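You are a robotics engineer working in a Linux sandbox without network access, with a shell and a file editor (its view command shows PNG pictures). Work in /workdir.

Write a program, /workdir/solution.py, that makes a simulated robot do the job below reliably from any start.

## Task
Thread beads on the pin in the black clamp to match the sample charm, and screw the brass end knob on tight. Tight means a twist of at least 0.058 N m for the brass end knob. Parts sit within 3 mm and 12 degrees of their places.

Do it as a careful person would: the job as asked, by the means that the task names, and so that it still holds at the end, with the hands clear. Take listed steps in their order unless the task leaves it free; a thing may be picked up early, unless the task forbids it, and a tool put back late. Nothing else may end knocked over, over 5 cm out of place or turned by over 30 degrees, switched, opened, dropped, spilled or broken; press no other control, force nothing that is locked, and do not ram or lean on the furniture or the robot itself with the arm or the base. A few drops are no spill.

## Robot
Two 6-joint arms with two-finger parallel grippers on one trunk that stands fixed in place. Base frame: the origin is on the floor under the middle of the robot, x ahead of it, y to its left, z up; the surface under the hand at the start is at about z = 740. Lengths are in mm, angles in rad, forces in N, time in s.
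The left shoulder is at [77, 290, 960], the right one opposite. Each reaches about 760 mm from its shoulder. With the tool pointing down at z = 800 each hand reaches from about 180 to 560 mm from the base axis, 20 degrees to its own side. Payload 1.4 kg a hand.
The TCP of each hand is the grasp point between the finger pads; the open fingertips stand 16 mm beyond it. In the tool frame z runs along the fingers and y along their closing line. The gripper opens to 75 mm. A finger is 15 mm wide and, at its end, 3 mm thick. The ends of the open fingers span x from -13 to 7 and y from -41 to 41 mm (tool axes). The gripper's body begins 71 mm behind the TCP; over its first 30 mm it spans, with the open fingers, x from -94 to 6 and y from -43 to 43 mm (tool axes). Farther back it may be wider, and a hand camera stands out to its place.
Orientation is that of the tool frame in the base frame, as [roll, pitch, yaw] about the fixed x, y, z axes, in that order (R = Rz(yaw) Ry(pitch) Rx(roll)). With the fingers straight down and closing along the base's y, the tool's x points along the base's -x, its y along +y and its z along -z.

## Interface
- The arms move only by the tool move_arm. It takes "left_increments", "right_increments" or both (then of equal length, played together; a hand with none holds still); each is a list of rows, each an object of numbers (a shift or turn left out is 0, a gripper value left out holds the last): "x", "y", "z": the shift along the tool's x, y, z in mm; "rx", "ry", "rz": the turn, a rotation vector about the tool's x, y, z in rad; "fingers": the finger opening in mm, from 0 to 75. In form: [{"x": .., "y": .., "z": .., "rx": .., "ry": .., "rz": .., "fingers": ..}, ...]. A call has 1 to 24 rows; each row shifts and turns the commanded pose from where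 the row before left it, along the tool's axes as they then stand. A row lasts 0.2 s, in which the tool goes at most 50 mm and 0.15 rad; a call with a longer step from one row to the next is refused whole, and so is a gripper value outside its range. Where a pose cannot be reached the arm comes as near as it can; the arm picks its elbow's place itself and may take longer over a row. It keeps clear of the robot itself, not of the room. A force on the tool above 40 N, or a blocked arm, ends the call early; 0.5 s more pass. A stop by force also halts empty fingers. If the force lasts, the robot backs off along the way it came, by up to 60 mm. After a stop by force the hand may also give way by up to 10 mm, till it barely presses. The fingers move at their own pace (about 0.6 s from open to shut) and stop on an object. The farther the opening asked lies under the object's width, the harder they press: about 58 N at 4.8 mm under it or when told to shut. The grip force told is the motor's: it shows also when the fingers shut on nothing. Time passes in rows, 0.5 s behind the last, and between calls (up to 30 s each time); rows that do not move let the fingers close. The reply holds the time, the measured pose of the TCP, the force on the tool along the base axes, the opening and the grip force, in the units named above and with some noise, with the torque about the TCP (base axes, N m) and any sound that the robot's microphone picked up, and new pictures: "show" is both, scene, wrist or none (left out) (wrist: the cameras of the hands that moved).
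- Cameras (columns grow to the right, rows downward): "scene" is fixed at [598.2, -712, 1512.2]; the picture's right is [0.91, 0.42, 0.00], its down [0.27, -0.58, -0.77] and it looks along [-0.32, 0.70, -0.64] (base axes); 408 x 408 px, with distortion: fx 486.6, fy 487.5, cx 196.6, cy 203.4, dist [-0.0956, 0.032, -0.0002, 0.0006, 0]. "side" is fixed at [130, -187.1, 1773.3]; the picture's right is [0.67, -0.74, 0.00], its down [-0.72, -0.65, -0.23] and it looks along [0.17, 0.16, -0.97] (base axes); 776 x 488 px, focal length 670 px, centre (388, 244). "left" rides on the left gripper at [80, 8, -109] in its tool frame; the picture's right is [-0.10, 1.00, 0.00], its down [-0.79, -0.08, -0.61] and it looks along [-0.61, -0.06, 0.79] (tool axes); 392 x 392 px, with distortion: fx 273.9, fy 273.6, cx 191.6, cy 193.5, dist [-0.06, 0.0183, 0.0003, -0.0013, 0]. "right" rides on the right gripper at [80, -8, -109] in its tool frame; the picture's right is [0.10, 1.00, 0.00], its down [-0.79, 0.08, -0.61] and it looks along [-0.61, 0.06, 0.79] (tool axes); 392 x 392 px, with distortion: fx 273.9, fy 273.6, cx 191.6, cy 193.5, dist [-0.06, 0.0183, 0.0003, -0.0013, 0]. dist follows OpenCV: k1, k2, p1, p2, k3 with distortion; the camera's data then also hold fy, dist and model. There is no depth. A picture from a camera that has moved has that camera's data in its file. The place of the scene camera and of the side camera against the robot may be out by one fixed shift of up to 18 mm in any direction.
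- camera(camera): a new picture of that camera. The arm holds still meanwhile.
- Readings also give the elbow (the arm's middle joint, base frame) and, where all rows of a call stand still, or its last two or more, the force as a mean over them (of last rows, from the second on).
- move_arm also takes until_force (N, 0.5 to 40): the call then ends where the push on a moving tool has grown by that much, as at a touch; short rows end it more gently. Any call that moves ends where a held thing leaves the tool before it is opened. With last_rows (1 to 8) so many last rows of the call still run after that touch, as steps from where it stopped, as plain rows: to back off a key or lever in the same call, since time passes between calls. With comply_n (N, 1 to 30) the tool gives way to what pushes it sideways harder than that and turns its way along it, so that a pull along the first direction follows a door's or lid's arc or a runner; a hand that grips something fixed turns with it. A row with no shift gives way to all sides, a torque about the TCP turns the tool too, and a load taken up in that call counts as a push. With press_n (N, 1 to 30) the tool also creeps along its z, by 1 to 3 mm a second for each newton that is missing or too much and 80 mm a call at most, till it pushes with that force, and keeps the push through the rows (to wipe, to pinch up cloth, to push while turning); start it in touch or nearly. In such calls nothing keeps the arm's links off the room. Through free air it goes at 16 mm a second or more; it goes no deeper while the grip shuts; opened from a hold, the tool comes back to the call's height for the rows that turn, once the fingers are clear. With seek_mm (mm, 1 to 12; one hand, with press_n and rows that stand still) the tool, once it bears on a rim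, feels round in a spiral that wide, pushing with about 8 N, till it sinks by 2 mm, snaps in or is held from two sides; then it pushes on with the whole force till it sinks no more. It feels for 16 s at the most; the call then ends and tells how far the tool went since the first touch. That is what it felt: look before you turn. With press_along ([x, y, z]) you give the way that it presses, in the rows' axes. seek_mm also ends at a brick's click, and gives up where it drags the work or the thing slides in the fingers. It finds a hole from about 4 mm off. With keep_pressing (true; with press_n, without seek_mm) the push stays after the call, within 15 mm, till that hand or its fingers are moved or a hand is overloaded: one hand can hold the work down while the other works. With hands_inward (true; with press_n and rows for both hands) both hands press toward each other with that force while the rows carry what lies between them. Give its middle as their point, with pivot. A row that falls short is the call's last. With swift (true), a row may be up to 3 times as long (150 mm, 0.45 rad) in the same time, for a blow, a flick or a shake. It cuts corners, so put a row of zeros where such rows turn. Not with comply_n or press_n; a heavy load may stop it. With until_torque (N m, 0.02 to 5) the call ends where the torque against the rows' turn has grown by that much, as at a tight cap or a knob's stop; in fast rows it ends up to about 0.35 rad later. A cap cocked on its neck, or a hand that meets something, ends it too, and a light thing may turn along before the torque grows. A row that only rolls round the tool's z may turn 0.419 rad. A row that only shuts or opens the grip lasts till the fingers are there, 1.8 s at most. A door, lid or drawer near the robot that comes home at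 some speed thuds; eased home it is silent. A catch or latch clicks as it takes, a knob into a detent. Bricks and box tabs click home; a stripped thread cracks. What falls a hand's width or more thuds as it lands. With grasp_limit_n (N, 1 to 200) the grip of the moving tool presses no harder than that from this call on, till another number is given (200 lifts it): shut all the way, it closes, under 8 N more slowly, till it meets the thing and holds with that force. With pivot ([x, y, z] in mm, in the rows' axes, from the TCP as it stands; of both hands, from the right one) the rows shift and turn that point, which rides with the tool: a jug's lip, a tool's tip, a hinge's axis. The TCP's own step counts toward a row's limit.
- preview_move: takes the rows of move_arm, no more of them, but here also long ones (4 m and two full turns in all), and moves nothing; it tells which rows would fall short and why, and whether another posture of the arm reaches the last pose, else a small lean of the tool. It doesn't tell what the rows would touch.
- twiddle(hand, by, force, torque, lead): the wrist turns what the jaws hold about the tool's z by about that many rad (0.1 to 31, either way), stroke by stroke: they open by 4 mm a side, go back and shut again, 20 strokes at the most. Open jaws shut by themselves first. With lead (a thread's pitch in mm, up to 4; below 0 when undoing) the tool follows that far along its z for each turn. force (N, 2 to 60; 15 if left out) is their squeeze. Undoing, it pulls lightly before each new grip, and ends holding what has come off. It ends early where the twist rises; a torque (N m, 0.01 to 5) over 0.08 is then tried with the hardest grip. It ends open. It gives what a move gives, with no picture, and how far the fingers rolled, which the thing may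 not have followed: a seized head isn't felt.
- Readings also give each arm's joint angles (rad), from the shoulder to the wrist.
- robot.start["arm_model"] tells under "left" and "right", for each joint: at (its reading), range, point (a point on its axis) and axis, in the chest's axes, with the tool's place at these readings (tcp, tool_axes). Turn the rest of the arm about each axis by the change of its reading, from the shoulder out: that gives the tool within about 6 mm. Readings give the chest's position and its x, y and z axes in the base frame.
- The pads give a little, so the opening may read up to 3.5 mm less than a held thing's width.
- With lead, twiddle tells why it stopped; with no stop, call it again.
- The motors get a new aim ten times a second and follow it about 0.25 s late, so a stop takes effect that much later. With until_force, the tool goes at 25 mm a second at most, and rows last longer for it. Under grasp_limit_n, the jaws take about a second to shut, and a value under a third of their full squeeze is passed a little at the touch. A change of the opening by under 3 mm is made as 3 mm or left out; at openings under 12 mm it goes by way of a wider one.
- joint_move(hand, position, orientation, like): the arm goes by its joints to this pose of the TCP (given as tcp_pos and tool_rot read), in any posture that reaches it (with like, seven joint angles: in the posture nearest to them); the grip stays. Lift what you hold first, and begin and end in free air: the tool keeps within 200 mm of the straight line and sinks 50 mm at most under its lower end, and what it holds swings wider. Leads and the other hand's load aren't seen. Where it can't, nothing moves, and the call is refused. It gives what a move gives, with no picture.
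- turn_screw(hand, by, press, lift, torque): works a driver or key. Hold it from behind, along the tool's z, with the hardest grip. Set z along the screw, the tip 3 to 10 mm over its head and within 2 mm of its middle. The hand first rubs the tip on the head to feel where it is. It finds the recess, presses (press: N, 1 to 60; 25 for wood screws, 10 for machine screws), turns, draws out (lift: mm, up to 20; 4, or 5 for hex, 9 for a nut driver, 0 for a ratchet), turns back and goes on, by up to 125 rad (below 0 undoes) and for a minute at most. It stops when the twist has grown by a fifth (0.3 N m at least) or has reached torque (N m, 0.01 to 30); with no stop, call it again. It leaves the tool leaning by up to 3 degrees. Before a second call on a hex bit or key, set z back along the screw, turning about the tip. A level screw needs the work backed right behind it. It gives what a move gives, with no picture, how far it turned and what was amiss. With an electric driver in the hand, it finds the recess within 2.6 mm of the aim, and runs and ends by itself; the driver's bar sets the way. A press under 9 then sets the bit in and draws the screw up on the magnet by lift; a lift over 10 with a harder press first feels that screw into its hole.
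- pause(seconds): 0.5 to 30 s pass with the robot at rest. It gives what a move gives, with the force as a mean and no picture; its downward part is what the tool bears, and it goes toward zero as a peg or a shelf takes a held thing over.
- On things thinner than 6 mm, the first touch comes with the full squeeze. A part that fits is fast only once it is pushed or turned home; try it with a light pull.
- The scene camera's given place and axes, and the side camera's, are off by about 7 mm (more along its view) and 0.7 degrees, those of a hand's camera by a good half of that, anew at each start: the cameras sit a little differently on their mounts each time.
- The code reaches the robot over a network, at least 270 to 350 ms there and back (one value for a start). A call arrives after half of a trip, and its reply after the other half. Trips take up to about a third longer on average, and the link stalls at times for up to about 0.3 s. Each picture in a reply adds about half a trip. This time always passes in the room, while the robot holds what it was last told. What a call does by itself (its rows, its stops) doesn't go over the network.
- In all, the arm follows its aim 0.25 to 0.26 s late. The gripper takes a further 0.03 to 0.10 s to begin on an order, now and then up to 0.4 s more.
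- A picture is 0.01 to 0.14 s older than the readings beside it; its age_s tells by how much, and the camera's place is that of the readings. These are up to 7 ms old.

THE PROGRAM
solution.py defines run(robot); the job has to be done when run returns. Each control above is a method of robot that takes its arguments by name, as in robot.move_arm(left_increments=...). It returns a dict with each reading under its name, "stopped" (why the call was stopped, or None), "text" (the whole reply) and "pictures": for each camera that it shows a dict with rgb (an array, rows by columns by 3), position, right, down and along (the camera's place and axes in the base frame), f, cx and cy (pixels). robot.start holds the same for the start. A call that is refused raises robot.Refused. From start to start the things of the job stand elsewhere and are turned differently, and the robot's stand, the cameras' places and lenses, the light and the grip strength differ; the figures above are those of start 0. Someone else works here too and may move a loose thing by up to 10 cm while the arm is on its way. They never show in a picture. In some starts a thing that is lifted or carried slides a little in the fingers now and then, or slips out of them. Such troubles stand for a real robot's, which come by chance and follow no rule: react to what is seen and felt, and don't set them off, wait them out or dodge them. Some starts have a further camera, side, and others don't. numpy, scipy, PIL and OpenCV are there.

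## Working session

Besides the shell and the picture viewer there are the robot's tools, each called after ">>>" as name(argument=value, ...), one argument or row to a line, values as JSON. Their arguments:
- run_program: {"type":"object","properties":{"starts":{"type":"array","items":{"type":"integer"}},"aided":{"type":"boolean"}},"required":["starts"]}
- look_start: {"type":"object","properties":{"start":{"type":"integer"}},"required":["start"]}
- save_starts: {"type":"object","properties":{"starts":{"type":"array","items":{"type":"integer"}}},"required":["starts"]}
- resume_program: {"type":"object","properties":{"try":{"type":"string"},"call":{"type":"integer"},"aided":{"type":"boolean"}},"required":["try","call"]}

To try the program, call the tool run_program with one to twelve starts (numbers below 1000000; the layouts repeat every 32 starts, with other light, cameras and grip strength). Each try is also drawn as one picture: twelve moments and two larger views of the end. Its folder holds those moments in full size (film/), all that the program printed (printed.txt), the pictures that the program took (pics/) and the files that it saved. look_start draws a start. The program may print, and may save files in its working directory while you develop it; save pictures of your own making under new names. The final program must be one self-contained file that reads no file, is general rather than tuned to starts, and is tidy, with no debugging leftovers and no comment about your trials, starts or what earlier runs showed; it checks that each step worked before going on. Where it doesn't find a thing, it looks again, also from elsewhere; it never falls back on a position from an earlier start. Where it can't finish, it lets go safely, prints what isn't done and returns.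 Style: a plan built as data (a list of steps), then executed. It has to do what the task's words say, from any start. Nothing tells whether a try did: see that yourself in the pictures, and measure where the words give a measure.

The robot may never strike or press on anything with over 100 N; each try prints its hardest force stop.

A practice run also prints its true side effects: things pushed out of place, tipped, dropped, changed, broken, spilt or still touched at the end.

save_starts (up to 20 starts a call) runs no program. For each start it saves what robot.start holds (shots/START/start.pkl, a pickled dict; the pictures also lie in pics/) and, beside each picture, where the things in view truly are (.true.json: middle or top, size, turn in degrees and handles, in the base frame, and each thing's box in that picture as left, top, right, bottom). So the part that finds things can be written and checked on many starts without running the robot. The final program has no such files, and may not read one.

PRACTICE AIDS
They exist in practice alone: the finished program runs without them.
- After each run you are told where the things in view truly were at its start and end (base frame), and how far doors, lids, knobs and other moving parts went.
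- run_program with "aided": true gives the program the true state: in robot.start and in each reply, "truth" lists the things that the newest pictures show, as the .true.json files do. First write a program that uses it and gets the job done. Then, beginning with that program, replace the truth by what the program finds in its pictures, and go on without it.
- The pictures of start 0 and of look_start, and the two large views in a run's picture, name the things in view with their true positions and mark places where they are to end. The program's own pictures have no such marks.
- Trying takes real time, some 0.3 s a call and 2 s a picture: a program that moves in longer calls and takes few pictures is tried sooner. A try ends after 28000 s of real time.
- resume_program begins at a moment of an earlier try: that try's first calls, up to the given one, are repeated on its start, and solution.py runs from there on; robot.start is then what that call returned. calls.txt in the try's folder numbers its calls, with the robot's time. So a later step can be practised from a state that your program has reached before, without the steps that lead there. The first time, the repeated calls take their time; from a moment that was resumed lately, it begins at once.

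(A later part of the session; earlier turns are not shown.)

```bash
cd /workdir; cat src/f_fit.py
```

```text
# ---------------------------------------------------------------- measuring a part from close by

def along(axis, spin=0.0):
    """Axes whose third is the given unit vector: upright ones, spun and then tipped over the shortest way."""
    hinge = np.cross(UP, axis) + [1e-9, 0, 0]
    return Rotation.from_rotvec(unit(hinge) * np.arccos(np.clip(axis[2], -1, 1))).as_matrix() @ turn(2, spin)


def outline(view, shape, middle, axes, count=48):
    """Pixels evenly spread round a shape's outline, and the outward normals there."""
    ring = cv2.convexHull(view.project(middle + shape.corners @ axes.T).astype(np.float32))[:, 0]
    ring = np.vstack([ring, ring[:1]])
    run = np.r_[0, np.cumsum(np.linalg.norm(np.diff(ring, axis=0), axis=1))]
    at = np.linspace(0, run[-1], count, endpoint=False) + [[-1], [0], [1]]
    before, pixels, after = np.stack([np.interp(at % run[-1], run, values) for values in ring.T], -1)
    return pixels, unit(after - before)[:, ::-1] * (1, -1)


def edge_strength(view, pixels, normals):
    """How fast the colour changes across the normals, as a share of the brightness per pixel."""
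    slope = sample(view.slopes, pixels).reshape(pixels.shape[:-1] + (2, 3))
    return np.linalg.norm((slope * normals[..., None]).sum(-2), axis=-1)


def edge_score(view, pixels, normals):
    """From 0 to 1: how clearly a sharp edge, rather than mere shading, runs through each pixel."""
    inner, strength, outer = (edge_strength(view, pixels + step * normals, normals) for step in (-2.5, 0, 2.5))
    strength = np.maximum(strength - 0.4 * (inner + outer), 0)
    return strength / (strength + 0.03)


def snap(view, pixels, normals, span, colour=None):
    """The whole-pixel shift that lays an outline best on the picture's edges, with the colour inside it."""
    shifts = box(*[np.arange(-span, span + 1)] * 2, [0])[:, :2]
    moved = pixels + shifts[:, None]
    score, seen = edge_score(view, moved, normals), sample(view.open, moved, 0)
    if colour:
        inside, outside = (sample(view.tones[colour], moved + step * normals) for step in (-3, 3))
        score = score + 0.3 * (inside - outside)
    return shifts[((seen * score).sum(1) / (seen.sum(1) + 2)).argmax()]


def edges(view, pixels, normals, span):
    """How far along each normal the nearest clear edge lies, and how much each may be trusted."""
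    steps = np.arange(-span - 1, span + 1.01, 0.25)
    line = pixels[:, None] + steps[:, None] * normals[:, None]
    strength = edge_strength(view, line, normals[:, None])
    rows, peak = np.arange(len(pixels)), (strength * np.exp(-0.5 * (steps / span) ** 2))[:, 4:-4].argmax(1) + 4
    near = peak[:, None] + np.arange(-4, 5)
    bump = np.maximum(strength[rows[:, None], near] - 0.6 * strength[rows, peak, None], 0) + 1e-9
    trust = strength[rows, peak] / (strength[rows, peak] + 0.04) * (sample(view.open, line, 0).min(1) > 0.5)
    return (bump * steps[near]).sum(1) / bump.sum(1), trust


def fit_outline(view, pixels, normals):
    """Shift and swell an outline onto the edges; returns the shift, the swell and each point's misfit and trust."""
    design, change = np.column_stack([normals, np.ones(len(normals))]), np.zeros(3)
    for span in (2.0, 1.25):
        offsets, trust = edges(view, pixels + change[:2] + change[2] * normals, normals, span)
        offsets = offsets + design @ change
        for _ in range(4):
            weighed = design.T * trust / (1 + ((offsets - design @ change) / (0.3 * span)) ** 2)
            change = np.linalg.solve(weighed @ design + np.diag([0.01, 0.01, 2.0]), weighed @ offsets)
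    return change[:2], change[2], offsets - design @ change, trust


def colour_spot(view, colour, point, span):
    """The pixel near point's where a bead-sized patch of the colour lies, and how fully it fills it."""
    pixel = view.project(point)
    scale = view.lens["f"] / np.linalg.norm(point - view.camera()[0])
    mask = (view.tones[colour] * view.open).astype(np.float32)
    inner, outer = (disc(int(round(radius * scale))).astype(np.float32) for radius in (10, 14))
    core = cv2.filter2D(mask, -1, inner) / inner.sum()
    score = core - 0.8 * (cv2.filter2D(mask, -1, outer) - core * inner.sum()) / (outer.sum() - inner.sum())
    rows, columns = np.indices(mask.shape)
    apart = np.hypot(columns - pixel[0], rows - pixel[1]) / (span * scale)
    score = np.where(apart < 1, cv2.GaussianBlur(score, (0, 0), 2) - 0.05 * apart ** 2, -1)
    row, column = np.unravel_index(score.argmax(), score.shape)
    return np.array([column, row], float), score.max()


def moved_to(view, point, pixel):
    """The point as far from the camera that shows at pixel."""
    place = view.camera()[0]
    return place + view.rays(pixel[None])[0] * np.linalg.norm(point - place)


def place_in(view, shape, middle, axes, span, colour=None, hidden=None):
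    """Lay a shape on a picture near middle; returns where it then lies and how ill it fits."""
    pixels, normals = outline(view, shape, middle, axes)
    if hidden is not None:
        shown = sample(hidden, pixels) < 0.5
        if shown.sum() < 10:
            return middle, 1.0
        pixels, normals = pixels[shown], normals[shown]
    shift = snap(view, pixels, normals, span, colour)
    fine, swell, misfit, trust = fit_outline(view, pixels + shift, normals)
    seen = sample(view.open, pixels + shift, 0)
    fault = (trust * np.minimum((misfit + 0.4 * swell) ** 2, 1) + (seen - trust).clip(0) * 0.3).sum() / (seen.sum() + 1e-3)
    return moved_to(view, middle, view.project(middle) + shift + fine), fault if seen.mean() > 0.3 else 1.0


def colour_fault(view, colour, shape, middle, axes):
    """How far the colour fails to stop at a shape's outline."""
    pixels, normals = outline(view, shape, middle, axes)
    inside, outside = (sample(view.masks[colour], pixels + step * normals).mean() for step in (-2.5, 3))
    return 1 - inside + outside


def hole_evidence(view, shape, middle, axes):
    """For hole axes (n by 3): how much dark area, in square mm, a picture shows where the hole would be."""
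    ring, normals = outline(view, shape, middle, axes.T if shape is CUBE else np.eye(3))
    inside = np.zeros(view.light.shape, np.uint8)
    fill_hull(inside, ring - 0.7 * normals, 1)
    light = view.light * inside
    dark = inside * view.open * (1 - light / (cv2.morphologyEx(light, cv2.MORPH_CLOSE, disc(6)) + 1))
    across = unit(np.cross(axes, [0.6, 0.8, 1e-3]))
    angles = np.arange(16)[:, None] * np.pi * (3 - np.sqrt(5))
    spokes = (np.cos(angles) * across[:, None] + np.sin(angles) * np.cross(axes, across)[:, None])
    spokes *= HOLE * np.sqrt((np.arange(16)[:, None] + 0.5) / 16)
    total = 0.0
    for end in (-1,) if shape is KNOB else (-1, 1):
        mouths = middle + end * (shape.below - 0.3) * axes
        pixels = view.project(mouths[:, None] + spokes)
        facing = (unit(view.camera()[0] - mouths) * end * axes).sum(1).clip(0)
        total = total + np.pi * HOLE ** 2 * facing * ((sample(dark, pixels) - 0.2) * sample(view.open, pixels, 0)).mean(1)
    return total


def outline_evidence(view, shape, middle, axes):
    """For hole axes (n by 3) of a nearly round shape: how well its outline in a picture suits each."""
    radius = shape.reach(np.linspace(-1, 1, 21)).mean()
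    pixels, normals = outline(view, Shape("ball", 0, 0, 0, ball(radius, -radius, radius)), middle, np.eye(3))
    offsets, trust = edges(view, pixels, normals, 1.5)
    steps = (view.rays(pixels + normals) - view.rays(pixels)) * np.linalg.norm(middle - view.camera()[0])
    misfit = radius + offsets * np.linalg.norm(steps, axis=1) - shape.reach(axes @ unit(steps).T)
    design, weights = np.column_stack([normals, np.ones(len(normals))]), np.tile(trust, (len(axes), 1))
    for _ in range(3):
        normal = np.einsum("dk,ki,kj->dij", weights, design, design) + np.diag([0.01, 0.01, 3])
        left = misfit - np.linalg.solve(normal, ((weights * misfit) @ design)[..., None])[..., 0] @ design.T
        weights = trust / (1 + (left / 0.2) ** 2)
    return -0.15 * (trust * np.log1p((left / 0.2) ** 2)).sum(1)


def cone(axis, step, count):
    """Unit vectors on a grid round axis."""
    grid = box(*[np.arange(-count, count + 1) * step] * 2, [1])
    return unit(grid) @ along(axis).T


def directions(step):
    """Unit vectors spread evenly all round."""
    heights = np.linspace(1, -1, int(4 * np.pi / step ** 2))
    angles = np.arange(len(heights)) * np.pi * (3 - np.sqrt(5))
    radii = np.sqrt(1 - heights ** 2)
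    return np.column_stack([radii * np.cos(angles), radii * np.sin(angles), heights])


def hole_axis(views, middles, shape):
    """The axis of a round bead or the knob. Upright is taken unless the pictures clearly speak against it."""
    def evidence(axes):
        return sum(hole_evidence(view, shape, middle, axes) + outline_evidence(view, shape, middle, axes)
                   for view, middle in zip(views, middles))

    options = directions(deg(6))
    options = cone(options[evidence(options).argmax()], deg(1.5), 4)
    scores = evidence(np.vstack([options, UP]))
    axis = options[scores[:-1].argmax()]
    if shape is not KNOB and axis[2] < 0:
        axis = -axis
    DEBUG.append((np.degrees(np.arccos(axis[2])), scores.max() - scores[-1]))
    return UP if axis[2] > np.cos(deg(14)) or scores.max() - scores[-1] < 1.5 else axis


DEBUG = []


def lean_across(view, middle, hinge):
    """By what angle about the level hinge an all but upright round bead is tipped."""
    tips = box(deg(np.arange(-24, 25)), deg(np.arange(-12, 13, 3)), [0])[:, :2]
    axes = Rotation.from_rotvec(tips @ [hinge, np.cross(UP, hinge)]).apply(UP)
    return tips[(hole_evidence(view, ROUND, middle, axes) - (tips / deg(8)) ** 2 @ (0.04, 0.15)).argmax(), 0]


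def recognise(views, middles, colour, shapes):
    """The shape and axes that best fit a part seen near middles in the views; also its place in each, and the misfit."""
    def best(shape, options, starts, span):
        fits = []
        for axes in options:
            places, faults = zip(*(place_in(view, shape, middle, axes, span, colour) for view, middle in zip(views, starts)))
            stray = np.mean([colour_fault(view, colour, shape, place, axes) for view, place in zip(views, places)])
            fits.append((np.mean(faults) + 0.3 * stray, shape, axes, places))
        return min(fits, key=lambda fit: fit[0])

    def refined(shape):
        lying = [along(turn(2, yaw)[:, 0]) for yaw in deg(np.arange(0, 180, 12))]
        options = {CUBE: turn(2, deg(np.arange(0, 90, 9))), BARREL: [np.eye(3), *lying]}.get(shape, [np.eye(3)])
        fit = best(shape, options, middles, 5)
        for step in deg([4, 2, 1]):
            _, _, axes, places = fit
            if shape is CUBE:
                fit = best(shape, turn(2, np.array([-step, 0, step])) @ axes, places, 0)
            elif shape is BARREL and axes[2, 2] < 0.9:
                fit = best(shape, map(along, cone(axes[:, 2], step, 1)), places, 0)
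        return fit

    fault, shape, axes, places = min(map(refined, shapes), key=lambda fit: fit[0])
    if shape is CUBE:
        evidence = sum(hole_evidence(view, shape, place, axes.T) for view, place in zip(views, places))
        axes = np.roll(axes, 2 - (evidence + (0, 0, 1)).argmax(), axis=1)
    elif shape is not BARREL:
        fault, shape, axes, places = best(shape, [along(hole_axis(views, places, shape))], places, 0)
    return shape, axes, places, fault


def meet(views, points, near, spread):
    """Where the lines of sight to points meet, given that it is within about spread of near; and how far each misses it."""
    total = np.diag(1 / np.broadcast_to(spread, 3) ** 2.0)
    pull, flats = total @ near, []
    for view, point in zip(views, points):
        ray = unit(point - view.camera()[0])
        flats.append(np.eye(3) - np.outer(ray, ray))
        total, pull = total + flats[-1] / 0.25 ** 2, pull + flats[-1] @ point / 0.25 ** 2
    found = np.linalg.solve(total, pull)
    return found, np.array([np.linalg.norm(flat @ (point - found)) for flat, point in zip(flats, points)])


def brass_ridge(view, grid, scale):
    """For rows of pixels a quarter apart across the pin: how brassy each is, and how much more so than both its sides."""
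    logs = np.log(sample(cv2.GaussianBlur(view.rgb, (0, 0), 0.6), grid) + 10)
    brass = cv2.blur(logs @ np.float32([0.35, 0.35, -1.2]), (int(6 * scale) | 1, 1))
    gap = int(12 * scale)
    return brass, np.minimum(brass - np.roll(brass, gap, 1), brass - np.roll(brass, -gap, 1)) * sample(view.open, grid, 0)


def bare_pin(view, middle):
    """How clearly a picture shows the bare pin round about middle."""
    scale = view.lens["f"] / np.linalg.norm(middle - view.camera()[0])
    line = view.project(middle + np.arange(-4, 3)[:, None] * UP)
    side = unit(line[-1] - line[0])[::-1] * (1, -1)
    ridge = brass_ridge(view, line[:, None] + np.arange(-10 * scale, 10 * scale, 0.25)[:, None] * side, scale)[1]
    return np.clip(ridge / 0.3, -1, 1)[:, int(12 * scale):-int(12 * scale)].mean(0).max()


def pin_tip_in(view, tip, foot, span):
    """Where the pin's tip lies in a picture, as a point near tip, and how clearly it shows; the pin is bare down to foot."""
    scale = view.lens["f"] / np.linalg.norm(tip - view.camera()[0])
    start, way = view.project(tip), unit(view.project(foot) - view.project(tip))
    side = np.array([way[1], -way[0]])
    bare = min(np.linalg.norm(view.project(foot) - start), 30 * scale)
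    reach = int(span * scale)
    downs, acrosses = np.arange(-reach - 12, reach + bare + 1), np.arange(-reach - 8, reach + 8.1, 0.25)
    grid = start + downs[:, None, None] * way + acrosses[:, None] * side
    brass, ridge = brass_ridge(view, grid, scale)
    level = np.clip(ridge / 0.25, -0.3, 1)
    sums = np.cumsum(level + 0.2 * np.clip(ridge, 0, 1), axis=0)
    length, rows = int(max(bare - 2, 4)), np.arange(11, 2 * reach + 13)
    near = min(length, 10)
    score = ((sums[rows + length] - sums[rows]) / length + (sums[rows + near] - sums[rows]) / near) / 2 - (sums[rows] - sums[rows - 8]) / 8
    score -= 0.2 * (downs[rows, None] ** 2 + acrosses ** 2) / reach ** 2
    row, column = np.unravel_index(score[:, 32:-32].argmax(), score[:, 32:-32].shape)
    clarity, row, column = score[row, column + 32], rows[row], column + 32
    columns = column + np.arange(-int(12 * scale), int(12 * scale) + 1)
    strip = brass[row + 2:row + 1 + length, columns]
    strip = strip - np.linspace(strip[:, 0], strip[:, -1], len(columns)).T
    weights = np.maximum(strip - 0.35 * strip.max(1, keepdims=True), 0) + 1e-6
    middles, runs = weights @ acrosses[columns] / weights.sum(1), np.arange(len(weights)) + 1.5
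    trust = np.clip(ridge[row + 2:row + 1 + length, column] / 0.3, 0.01, 1)
    design, line = np.column_stack([np.ones(len(runs)), runs]), np.array([np.median(middles), 0])
    for _ in range(3):
        weighed = design.T * trust / (1 + ((middles - design @ line) / 0.3) ** 2)
        line = np.linalg.solve(weighed @ design + np.diag([0, 60]), weighed @ middles)
    profile = ridge[row - 4:row + 6, column]
    share = np.clip(profile / max(np.median(profile[-4:]), 0.05), 0, 1)
    end = downs[row + 3] + 0.5 - share[:-2].sum() + 0.8 * scale
    return moved_to(view, tip, start + end * way + line[0] * side), clarity


def seen_aside(view, part, middle, axes, way, hidden, rise):
    """How far along way, and how far up, a half hidden part lies from middle in a picture; and how well it shows."""
    pixels, normals = outline(view, part.shape, middle, axes, 64)
    shown = sample(hidden, pixels) < 0.5
    pixels, normals = pixels[shown], normals[shown]
    colour, black = view.masks[part.colour], view.masks["black"]
    slopes = view.project(middle + np.array([way, UP])) - view.project(middle)
    steps = box(np.arange(-7, 7.01, 0.1), np.arange(-1, 1.01, 0.1) * rise, [0])[:, :2]
    moved = pixels + (steps @ slopes)[:, None]
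    strength = edge_strength(view, moved, normals)
    score = strength / (strength + 0.05)
    if part.colour == "cream":
        score = score * (1 - sample(black, moved - 1.5 * normals))
    else:
        inside, outside = (sample(colour, moved + step * normals) for step in (-1.5, 2.5))
        score = score * (0.3 + 0.7 * inside) * (1 - 0.5 * outside) + 0.1 * (inside - outside)
    score = score.sum(1) / (len(pixels) + 4) - (steps / (45, 4.7 * rise)) ** 2 @ (1, 1)
    step, design = steps[score.argmax()], normals @ slopes.T
    for span in (1.5, 1.0):
        moved = pixels + step @ slopes
        offsets, trust = edges(view, moved, normals, span)
        offsets = offsets + design @ step
        if part.colour == "cream":
            trust = trust * (1 - sample(black, moved - 2 * normals))
        else:
            trust = trust * sample(colour, moved - 2.5 * normals) * (1 - 0.8 * sample(black, moved + 2 * normals))
        for _ in range(4):
            weighed = design.T * trust / (1 + ((offsets - design @ step) / (0.3 * span)) ** 2)
            step = np.linalg.solve(weighed @ design + np.diag([0.01, 0.7 / rise ** 2]), weighed @ offsets)
    return step, score.max()


def front_colours(view, middle):
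    """How much each colour shows on the side of an upright column that faces the camera, at middle's height."""
    toward = unit((view.camera()[0] - middle) * (1, 1, 0))
    pixels = view.project(middle + 7.5 * toward + box(range(-3, 4), range(-3, 4), [0])[:, :2] @ [np.cross(UP, toward), UP])
    return np.array([sample(view.tones[colour], pixels, 0).mean() for colour in COLOURS])


def flank_fit(view, shape, middle, colour):
    """Lay the flanks of a threaded bead on a picture near middle; returns where it lies and how ill it fits."""
    hidden = np.zeros(view.light.shape, np.uint8)
    fill_hull(hidden, view.project(middle + box((-30, 30), (-4.5, 4.5), [0])[:, :2] @ [UP, unit(np.cross(UP, middle - view.camera()[0]))]), 1)
    spins = turn(2, deg(np.arange(0, 90, 9))) if shape is CUBE else [np.eye(3)]
    return min((place_in(view, shape, middle, axes, 3, colour, hidden) for axes in spins), key=lambda fit: fit[1])


def read_charm(views, knob):
    """The colours and shapes of the beads under a charm's knob, from the bottom up; the knob is near that place."""
    spots = [colour_spot(view, "gold", knob, 20) for view in views]
    if min(fill for _, fill in spots) < 0.1:
        raise Trouble("the charm's knob is not in sight")
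    places = [place_in(view, KNOB, moved_to(view, knob, pixel), np.eye(3), 4, "gold")[0] for view, (pixel, _) in zip(views, spots)]
    tops, room, beads = np.array(places) - KNOB.below * UP, knob[2] - KNOB.below - COLLAR, []
    while room > CUBE.below:
        shown = np.mean([front_colours(view, top - 9 * UP) for view, top in zip(views, tops)], axis=0)
        colour = COLOURS[shown.argmax()] if shown.max() > 0.4 else "cream"      # which may burn out to white
        fits = {shape: [flank_fit(view, shape, top - shape.above * UP, colour) for view, top in zip(views, tops)]
                for shape in BEAD_SHAPES}
        faults = {shape: np.mean([fault for _, fault in fit]) for shape, fit in fits.items()}
        shape = min(faults, key=faults.get)
        DEBUG.append((np.sort(shown)[-2:], np.sort(list(faults.values()))[:2]))
        if faults[shape] > 0.4:
            raise Trouble("a bead of the charm does not show clearly")
        beads.insert(0, (colour, shape))
        tops = (np.array([place for place, _ in fits[shape]]) - shape.below * UP + tops - (shape.above + shape.below) * UP) / 2
        room -= shape.above + shape.below
    return beads
```

```bash
cd /workdir; cat src/g_plan.py src/h_hand.py
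```

```text
# ---------------------------------------------------------------- choosing how to hold a part

HOVER = 35.0                                  # over a part on the table, or over the pin
PITCHES = deg(np.arange(-28, 49, 4))
WATCH = deg([137, 120, 150])                  # angles between the two hands' lines of sight at the pin
RIGHTING = deg(18)                            # a part that is put down less tilted than this stands up
KNOB_HOLD = np.array([1.5, 0.0, 9.5])         # where the knob lies between the fingers that turn it
KNOB_OPENING = 34.0


@dataclass(eq=False)
class Grip:
    """A way to take a part; once it is taken, how it sits in the hand."""
    arm: Arm
    part: Part
    yaw: float
    pitch: float
    held: np.ndarray        # the part's middle, in tool axes
    opening: float
    cost: float

    @property
    def axes(self):
        return aim(self.yaw, self.pitch)

    @cached_property
    def part_axes(self):
        """The part's axes in the tool frame."""
        return self.axes.T @ self.part.axes

    @property
    def mouth(self):
        """The lower end of an upright part's hole, in tool axes."""
        return self.held - self.part.shape.below * self.part_axes[:, 2]


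def rest_height(shape, axes):
    """How high a shape's middle lies when it rests turned like this."""
    return -(shape.corners @ axes[2]).min()


def hold_point(height, pitch):
    """Where between the pads to hold a middle that lies this high, so that the fingertips just clear the ground."""
    across = 1.5 + np.sin(pitch)
    corner = np.maximum((7 - across) * np.sin(pitch), (-6 - across) * np.sin(pitch))
    deep = np.maximum(16 - (height - 2.2 - corner) / np.cos(pitch), 9.5)
    return np.stack([across, np.zeros_like(across), deep], -1)


def pose_cost(world, arm, middles, axes, held, opening, without, rises):
    """What speaks against holding tool points held at middles and at rises over them; infinite where it can't be done."""
    places = middles - np.einsum("nij,nj->ni", axes, np.broadcast_to(held, (len(axes), 3)))
    stack = np.array([arm.solve(places + rise * UP, axes) for rise in rises])
    limit = joint_room(stack).min(0)
    room = np.full(len(axes), -1.0)
    able = limit > deg(3)
    if able.any():
        room[able] = np.min([world.clearance(arm, joints[able], opening, without, graze=True) for joints in stack], axis=0)
    with np.errstate(invalid="ignore"):
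        cost = 7 * np.exp(-room.clip(0) / 5) + 3 * np.exp(-limit.clip(0) / deg(6)) + 0.5 * (stack[0, :, 4:] ** 2).sum(1)
    return np.where(room > 0, cost, np.inf)


def grips(world, arm, part, askew=False):
    """All ways in which the arm can take the part: with the closing line square to its hole, unless askew will do."""
    if part.shape is CUBE:
        side = part.axes[:, np.abs(part.axes[2]).argmin()]
        yaws = np.arctan2(side[1], side[0]) + deg(np.add.outer([0, 90, 180, 270], [0, -14, 14][:1 + 2 * askew]).ravel())
    elif part.is_upright:
        yaws = deg(np.arange(-180, 180, 10))
    else:
        turns = np.arange(0, 360, 10) if askew and part.shape is not BARREL else np.add.outer([0, 180], [0, -10, 10]).ravel()
        yaws = np.arctan2(part.axes[1, 2], part.axes[0, 2]) + deg(turns)
    yaws, pitches, _ = box(yaws, PITCHES, [0]).T
    height = rest_height(part.shape, part.axes)
    middle = np.r_[part.middle[:2], world.floor(part.middle[None])[0] + height]
    held = hold_point(height, pitches)
    found = []
    for spare, penalty in ((14, 0), (8, 1.5)):
        opening = part.shape.width + spare
        costs = pose_cost(world, arm, middle, aim(yaws, pitches), held, opening, (part,), (0, 15, HOVER))
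        costs = costs + penalty + 0.3 * (held[:, 2] - 9.5)
        found += [Grip(arm, part, yaws[i], pitches[i], held[i], opening, costs[i]) for i in np.flatnonzero(costs < np.inf)]
    return found


def pin_yaw(world, arm, shape, pitch, held):
    """The best yaw at which to hold a part over the pin, across the other hand's line of sight, and its cost."""
    wish = (heading(arm, world.pin) + heading(world.other(arm), world.pin)) / 2 - arm.side * WATCH[0] / 2
    yaws = wish + deg(np.arange(-60, 61, 10))
    middle = np.r_[world.pin, PIN_TIP + shape.below]
    costs = pose_cost(world, arm, middle, aim(yaws, pitch), held, shape.width + 14, ("pin",), (0, HOVER, -20))
    behind = (world.sample - world.pin) @ turn(2, yaws)[:, :2, :2]
    costs = costs + 2 * ((behind[:, 0] > 0) & (np.abs(behind[:, 1]) < 40))
    costs = costs + ((yaws - wish) / deg(25)) ** 2 + ((pitch - deg(20)) / deg(25)) ** 2
    return yaws[costs.argmin()], costs.min()


def grip_for_pin(world, part):
    """The best grip of an upright part with which it can also be set on the pin, or None."""
    best, least = None, np.inf
    for arm in world.arms:
        at_pin = {}
        for grip in sorted(grips(world, arm, part), key=lambda grip: grip.cost):
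            if grip.pitch not in at_pin:
                at_pin[grip.pitch] = pin_yaw(world, arm, part.shape, grip.pitch, grip.held)[1]
            cost = grip.cost + at_pin[grip.pitch]
            if cost < least:
                best, least = grip, cost
    return best


@dataclass
class Berth:
    """Where on the table, and with the hand turned how, a held part is put down."""
    spot: np.ndarray
    yaw: float
    pitch: float
    cost: float


def berths(world, part):
    """For each arm and pitch, the best berths: for a part that will stand, and for one that must be tipped further.

    From the first the pin is easy to reach; at the second the hand can also take the opposite pitch.
    """
    spots, shape, swings = world.free_spots(part), part.shape, deg(np.arange(-60, 61, 30))
    if not len(spots):
        raise Trouble("the table has no free spot")
    middles = np.repeat(np.c_[spots, np.full(len(spots), TABLE + shape.below)], len(swings), axis=0)
    yaws = {arm: heading(arm, middles.T) + np.tile(swings, len(spots)) for arm in world.arms}
    costs, onward, found = {}, 30.0, {}
    for arm, pitch in itertools.product(world.arms, PITCHES):
        held = hold_point(shape.below, pitch)
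        costs[arm, pitch] = pose_cost(world, arm, middles, aim(yaws[arm], pitch), held, shape.width + 14, (part,), (0, HOVER))
        again = np.sort(costs[arm, pitch].reshape(len(spots), -1))[:, 1]
        onward = np.minimum(onward, again + pin_yaw(world, arm, shape, pitch, held)[1])
    for (arm, pitch), cost in costs.items():
        both_ways = (costs[arm, PITCHES[0]] + costs[arm, PITCHES[-1]]).clip(max=30)
        found[arm, pitch] = [Berth(middles[total.argmin(), :2], yaws[arm][total.argmin()], pitch, total.min())
                             for total in (cost + np.repeat(onward, len(swings)), cost + both_ways)]
    return found


def best_berth(grip, options):
    """The berth that leaves the gripped part the most upright, and what speaks against it."""
    rises = aim(0, PITCHES)[:, 2] @ grip.part_axes[:, 2]
    tilts = np.arccos(np.clip(rises if grip.part.shape is KNOB else np.abs(rises), -1, 1))
    chosen = [options[grip.arm, pitch][int(tilt > RIGHTING)] for pitch, tilt in zip(PITCHES, tilts)]
    costs = np.array([berth.cost for berth in chosen]) + tilts / deg(5) + 8 * (tilts > RIGHTING)
    return chosen[costs.argmin()], costs.min()


def grip_for_table(world, part):
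    """The best grip with which to stand a part up, or to bring it nearer to hand."""
    options = berths(world, part)
    costs = {grip: grip.cost + best_berth(grip, options)[1] for arm in world.arms for grip in grips(world, arm, part, askew=True)}
    if min(costs.values(), default=np.inf) == np.inf:
        raise Trouble(f"neither hand can take the {part.colour} part where it lies")
    return min(costs, key=costs.get)


@dataclass
class Stroke:
    """How an arm turns the knob on the pin: clockwise from one yaw to the other."""
    arm: Arm
    pitch: float
    start: float
    end: float


def best_stroke(world):
    """The longest easy stroke. At a pitch near 15 degrees the wrist stays over the pin and the big joints rest."""
    best, least = None, np.inf
    for arm, pitch in itertools.product(world.arms, deg(np.arange(10, 51, 5))):
        yaws = heading(arm, world.pin) + deg(np.arange(90, -91, -5))
        costs = pose_cost(world, arm, np.r_[world.pin, PIN_TIP], aim(yaws, pitch), KNOB_HOLD, KNOB_OPENING, ("pin",), (-2, 25))
        for first, last in itertools.combinations(range(len(yaws)), 2):
            span = yaws[first] - yaws[last]
            cost = costs[first:last + 1].max() + deg(500) / min(span, deg(150)) + abs(pitch - deg(15)) / deg(10)
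            if cost < least:
                best, least = Stroke(arm, pitch, yaws[first], yaws[last]), cost
    if best is None or best.start - best.end < deg(30):
        raise Trouble("neither hand can turn the knob where the pin stands")
    return best


# ---------------------------------------------------------------- handling a part

SQUEEZE = 20.0
GAP = 9.0            # between the pin's tip and a part that is being lined up
say = print


def shares(yaw, *allowed):
    """The matrix that maps an error to its share of what is allowed along yaw, across it and upward."""
    return turn(2, yaw).T / np.array(allowed)[:, None]


def lowest_fingertip(arm):
    place, axes = arm.pose()
    return place[2] + (np.vstack(hand_pieces(round(arm.opening))[:2]) @ axes[2]).min()


def identify(world, part, views):
    """Learn a lying part's shape, axes and place from pictures of it, leaving out those that disagree."""
    spots = {view: colour_spot(view, part.colour, part.middle, 14) for view in views}
    views = [view for view in views if spots[view][1] > 0.1]
    while len(views) >= 2:
        shape, axes, places, fault = recognise(views, [moved_to(view, part.middle, spots[view][0]) for view in views],
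                                               part.colour, BEAD_SHAPES + (KNOB,) * (part.colour == "gold"))
        height = world.floor(part.middle[None])[0] + rest_height(shape, axes)
        middle, misses = meet(views, places, np.r_[part.middle[:2], height], (10, 10, 0.5))
        say("identify", views[0].arm.name, part.colour, shape.name, middle, "tilt %.0f fault %.2f" % (np.degrees(np.arccos(axes[2, 2])), fault), misses)
        if fault < 0.45 and misses.max() < 3 + 0.5 * len(views):
            part.shape, part.axes, part.middle = shape, axes, middle
            return
        del views[misses.argmax()]
    raise Missing(f"the {part.colour} part is no longer where it was")


def sight(arm, part, span, spread):
    """Correct a lying part's place by one more picture."""
    view = arm.look()
    pixel, fill = colour_spot(view, part.colour, part.middle, span)
    if fill < 0.1:
        raise Missing(f"the {part.colour} part is no longer where it was")
    place, fault = place_in(view, part.shape, moved_to(view, part.middle, pixel), part.axes, 5, part.colour)
    before = part.middle
    part.middle = meet([view], [place], part.middle, spread)[0]
    say(" sight", part.middle - before, "fill %.2f fault %.2f" % (fill, fault))


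def touch_down(arm, middle, held):
    """Lower the tool point held toward middle till the hand, or what it holds, bears on the ground."""
    for rise in (4, -3, -8):
        arm.settle(middle + rise * UP - 5 * arm.sinking_way(held) * (1, 1, 0), held, (1.5, 1.5, 2.5), tries=4)
        if not arm.sink(11, held):
            return
    raise Trouble("the fingers find no ground")


def centre_on(grip):
    """Bring the open fingers' middle onto the part, which lies between them already."""
    arm, part = grip.arm, grip.part
    for _ in range(4):
        ok = arm.settle(part.middle, grip.held, shares(grip.yaw, 1.3, 0.3, 1.1), tries=12)
        sight(arm, part, 4, (1, 1, 2))
        miss = shares(grip.yaw, 2, 0.5, 2) @ (part.middle - arm.point(grip.held))
        say(" at", ok, miss * (2, 0.5, 2))
        if np.abs(miss).max() < 1:
            break


def grasp(grip):
    """From over the part: bring the fingers round it and shut them."""
    arm, part = grip.arm, grip.part
    sight(arm, part, 12, (4, 4, 1.5))
    for rise in (18, 7):
        arm.line(part.middle + rise * UP, grip.axes, grip.held, step=8)
        sight(arm, part, 6, (2, 2, 0.7))
    touch_down(arm, part.middle, grip.held)
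    height = lowest_fingertip(arm) + rest_height(part.shape, part.axes)
    say(" touch %.1f" % (height - part.middle[2]), turn(2, grip.yaw).T @ (arm.point(grip.held) - part.middle), arm.reading("mean force"))
    if abs(height - part.middle[2]) > 12:
        raise Trouble("the fingers bear on something")
    part.middle = np.r_[part.middle[:2], height]
    sight(arm, part, 9, (6, 6, 0.1))
    centre_on(grip)
    place, axes = arm.pose()
    grip.held, grip.part_axes = (part.middle - place) @ axes * (1, 0, 1), axes.T @ part.axes
    width = arm.fingers(0, SQUEEZE)
    say(" width", width, arm.reading("grasp_force"))
    if abs(width - part.shape.width + 0.8) > 2.5:
        raise Trouble(f"the fingers did not close on the {part.colour} part as they should")


def check_hold(grip, view, doubt=0.08):
    """See how the part sits between the fingers; returns its place. A slide is believed if it fits better by doubt."""
    part, (place, axes) = grip.part, grip.arm.pose(view.joints)
    if grip.arm.reading("width") < part.shape.width - 4:
        raise Trouble(f"the {part.colour} part has slipped from the fingers")
    middle = place + axes @ grip.held
    (seen, fault), (slid, slid_fault) = (place_in(view, part.shape, middle, axes @ grip.part_axes, span, part.colour)
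                                         for span in (0, 10))
    seen = slid if slid_fault < fault - doubt else seen
    say(" hold", grip.held, (seen - middle) @ axes, "fault %.2f %.2f" % (fault, slid_fault))
    grip.held = (seen - place) @ axes
    if part.shape is ROUND and axes[2] @ grip.part_axes[:, 2] > np.cos(deg(20)) and part.is_upright:
        hinge = unit(np.cross(axes[:, 1], UP))
        axis = Rotation.from_rotvec(hinge * lean_across(view, seen, hinge)).apply(UP) @ axes
        grip.part_axes = along(unit(grip.part_axes[:, 2] * (1, 0, 1) + axis * (0, 1, 0)))
        say("  lean %.0f" % np.degrees(axis[1]))
    return seen


class Lineup:
    """One hand holds a part over the pin; its own camera shows the error across, the other hand's the error along."""

    def __init__(self, world, grip, yaw):
        self.world, self.grip, self.yaw, self.arm = world, grip, yaw, grip.arm
        self.watcher = world.other(grip.arm)
        level = aim(yaw, grip.pitch)
        self.axes = along(level @ grip.part_axes[:, 2]).T @ level
        self.tip = self.watched_tip = np.r_[world.pin, PIN_TIP]     # as each of the two arms reckons

    def stand_off(self):
        """Hold the part well over the tip, and forget what was measured."""
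        self.tip = self.watched_tip = np.r_[self.world.pin, PIN_TIP]
        start = self.arm.point(self.grip.mouth)
        if start[2] < PIN_TIP + GAP:
            self.arm.line(np.r_[start[:2], PIN_TIP + 2 * GAP], self.axes, self.grip.mouth, step=8)
        self.arm.line(self.tip + 2 * GAP * UP, self.axes, self.grip.mouth, step=8)
        self.arm.settle(self.tip + 2 * GAP * UP, self.grip.mouth, (3, 3, 3))

    def watch_from(self, angle):
        joints = self.world.viewpoint(self.watcher, self.tip + 10 * UP, self.yaw + self.arm.side * angle,
                                      deg(40), 230, latitude=deg(18))[0]
        if joints is None:
            raise Trouble(f"the {self.watcher.name} hand finds no place to watch the pin from")
        self.watcher.follow(self.world.route(self.watcher, joints))

    def tip_in(self, view, tip, covered):
        """The tip's place in a picture; of a tip that may be covered by so many mm, only the place sideways."""
        foot = np.r_[tip[:2], tip[2] + self.world.stack_top - PIN_TIP]
        if covered is not None and tip[2] - covered < foot[2] + 3:
            return tip
        seen, clarity = pin_tip_in(view, tip - (covered or 0) * UP, foot, 12 if covered is None else 5)
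        say("  pin", view.arm.name, seen - tip, "clarity %.2f" % clarity)
        if covered is None:
            return seen
        across = unit(np.cross(seen - view.camera()[0], UP))
        return tip + across * (across @ (seen - tip)) if clarity > 0.3 else tip

    def measure(self, covered=None):
        """Learn from both hands' pictures where the tip is for the holding arm."""
        grip = self.grip
        own, side = self.arm.look(), self.watcher.look()
        middle = check_hold(grip, own)
        tip, self.watched_tip = self.tip_in(own, self.tip, covered), self.tip_in(side, self.watched_tip, covered)
        way = unit((tip - own.camera()[0]) * (1, 1, covered is None))
        shift, (place, axes) = self.watched_tip - tip, self.arm.pose(own.joints)
        near = max(hand_pieces(round(self.arm.opening))[:2], key=lambda finger: finger.mean(0) @ axes.T @ (side.camera()[0] - middle))
        hidden = np.zeros(side.light.shape, np.uint8)
        fill_hull(hidden, side.project(place + shift + near @ axes.T), 1)
        (far, high), score = seen_aside(side, grip.part, middle + shift, axes @ grip.part_axes, way, grown(hidden, 2),
                                        4.0 if covered else 1.5)
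        self.tip = tip - far * way - high * UP
        say(" measure far %.2f high %.2f score %.2f" % (far, high, score), "tip", self.tip, "miss", self.miss())

    def miss(self):
        """From where the mouth would get by sinking to the tip: along the yaw, across it; and the gap."""
        gap = self.arm.point(self.grip.mouth)[2] - self.tip[2]
        landing = self.arm.point(self.grip.mouth) + gap * self.arm.sinking_way(self.grip.mouth)
        return np.r_[(self.tip - landing) @ turn(2, self.yaw)[:, :2], gap]

    def line_up(self, offset):
        """Bring the mouth to where sinking takes it onto the tip, or offset beyond it along the yaw."""
        arm, grip = self.arm, self.grip
        self.measure()
        for _ in range(5):
            way = arm.sinking_way(grip.mouth)
            slant = np.eye(3) + np.outer(way * (1, 1, 0), UP)
            arm.settle(self.tip + offset * turn(2, self.yaw)[:, 0] - GAP * way, grip.mouth,
                       shares(self.yaw, 0.4, 0.25, 2.5) @ slant, tries=16)
            self.measure(covered=0)
            if np.hypot(*(self.miss()[:2] + (offset, 0))) < 0.55:
                return

    def enter(self, depth):
        """Sink onto the pin; returns whether the tip is now in the hole, which it enters by depth."""
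        went = self.arm.sink(self.miss()[2] + depth + 1, self.grip.mouth)
        by_reading = -self.miss()[2]
        self.measure(covered=max(by_reading, 0) + 3)
        offset = (self.tip - self.arm.point(self.grip.mouth)) @ turn(2, self.yaw)
        say(" SUNK", went, "%.1f" % by_reading, offset, self.arm.reading("mean force"))
        return offset[2] > 0.55 * depth and np.hypot(*offset[:2]) < 4


# ---------------------------------------------------------------- screwing

BEARING_DOWN = deg([0, 0.4, 0.2, 0, 0, 0])      # so that the knob never draws the pin out of its clamp


def swing(stroke, middle, held, start, end, bias=0.0):
    """Turn the hand from one yaw to another about the upright through middle."""
    yaws = np.linspace(start, end, int(abs(end - start) / deg(7)) + 2)[1:]
    stroke.arm.follow(stroke.arm.solve(middle, aim(yaws, stroke.pitch), held), bias=bias)


def swing_back(stroke, knob, rise):
    """Take the open fingers back to the stroke's start, and measure the knob on the pin from both its ends."""
    views = [stroke.arm.look()]
    swing(stroke, knob.middle + rise * UP, KNOB_HOLD, stroke.end, stroke.start)
    views.append(stroke.arm.look())
    pixels, fills = zip(*(colour_spot(view, knob.colour, knob.middle, 14) for view in views))
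    if min(fills) < 0.2:
        raise Trouble("the knob is not on the pin")
    places = [place_in(view, KNOB, moved_to(view, knob.middle, pixel), knob.axes, 5, knob.colour)[0]
              for view, pixel in zip(views, pixels)]
    knob.middle, misses = meet(views, places, knob.middle, (6, 6, 1))
    say(" knob", knob.middle, "miss %.1f" % misses.max())


def turn_knob(stroke, knob, squeeze):
    """With the open fingers round the knob: shut them, turn it and let go; returns the twist read at the end."""
    arm = stroke.arm
    arm.settle(knob.middle, KNOB_HOLD, shares(stroke.start, 2.5, 1.8, 2))
    place, axes = arm.pose()
    held = (knob.middle - place) @ axes * (1, 0, 1)
    say(" regrip", turn(2, stroke.start).T @ (knob.middle - arm.point(KNOB_HOLD)))
    width = arm.fingers(0, squeeze)
    if abs(width - KNOB.width) > 2.5:
        raise Trouble("the fingers did not close on the knob as they should")
    force = arm.reading("grasp_force")
    swing(stroke, arm.point(held), held, stroke.start, stroke.end, BEARING_DOWN)
    twist = arm.reading("wrist_torque")[2]
    say(" STROKE w %.1f %.1f f %.1f" % (width, arm.reading("width"), force), "twist", arm.reading("wrist_torque"), "lag", np.degrees(arm.command - arm.joints), arm.point(held) - knob.middle, arm.reading("mean force"), arm.reply.get("sound"))
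    arm.fingers(KNOB_OPENING)
    return twist
```

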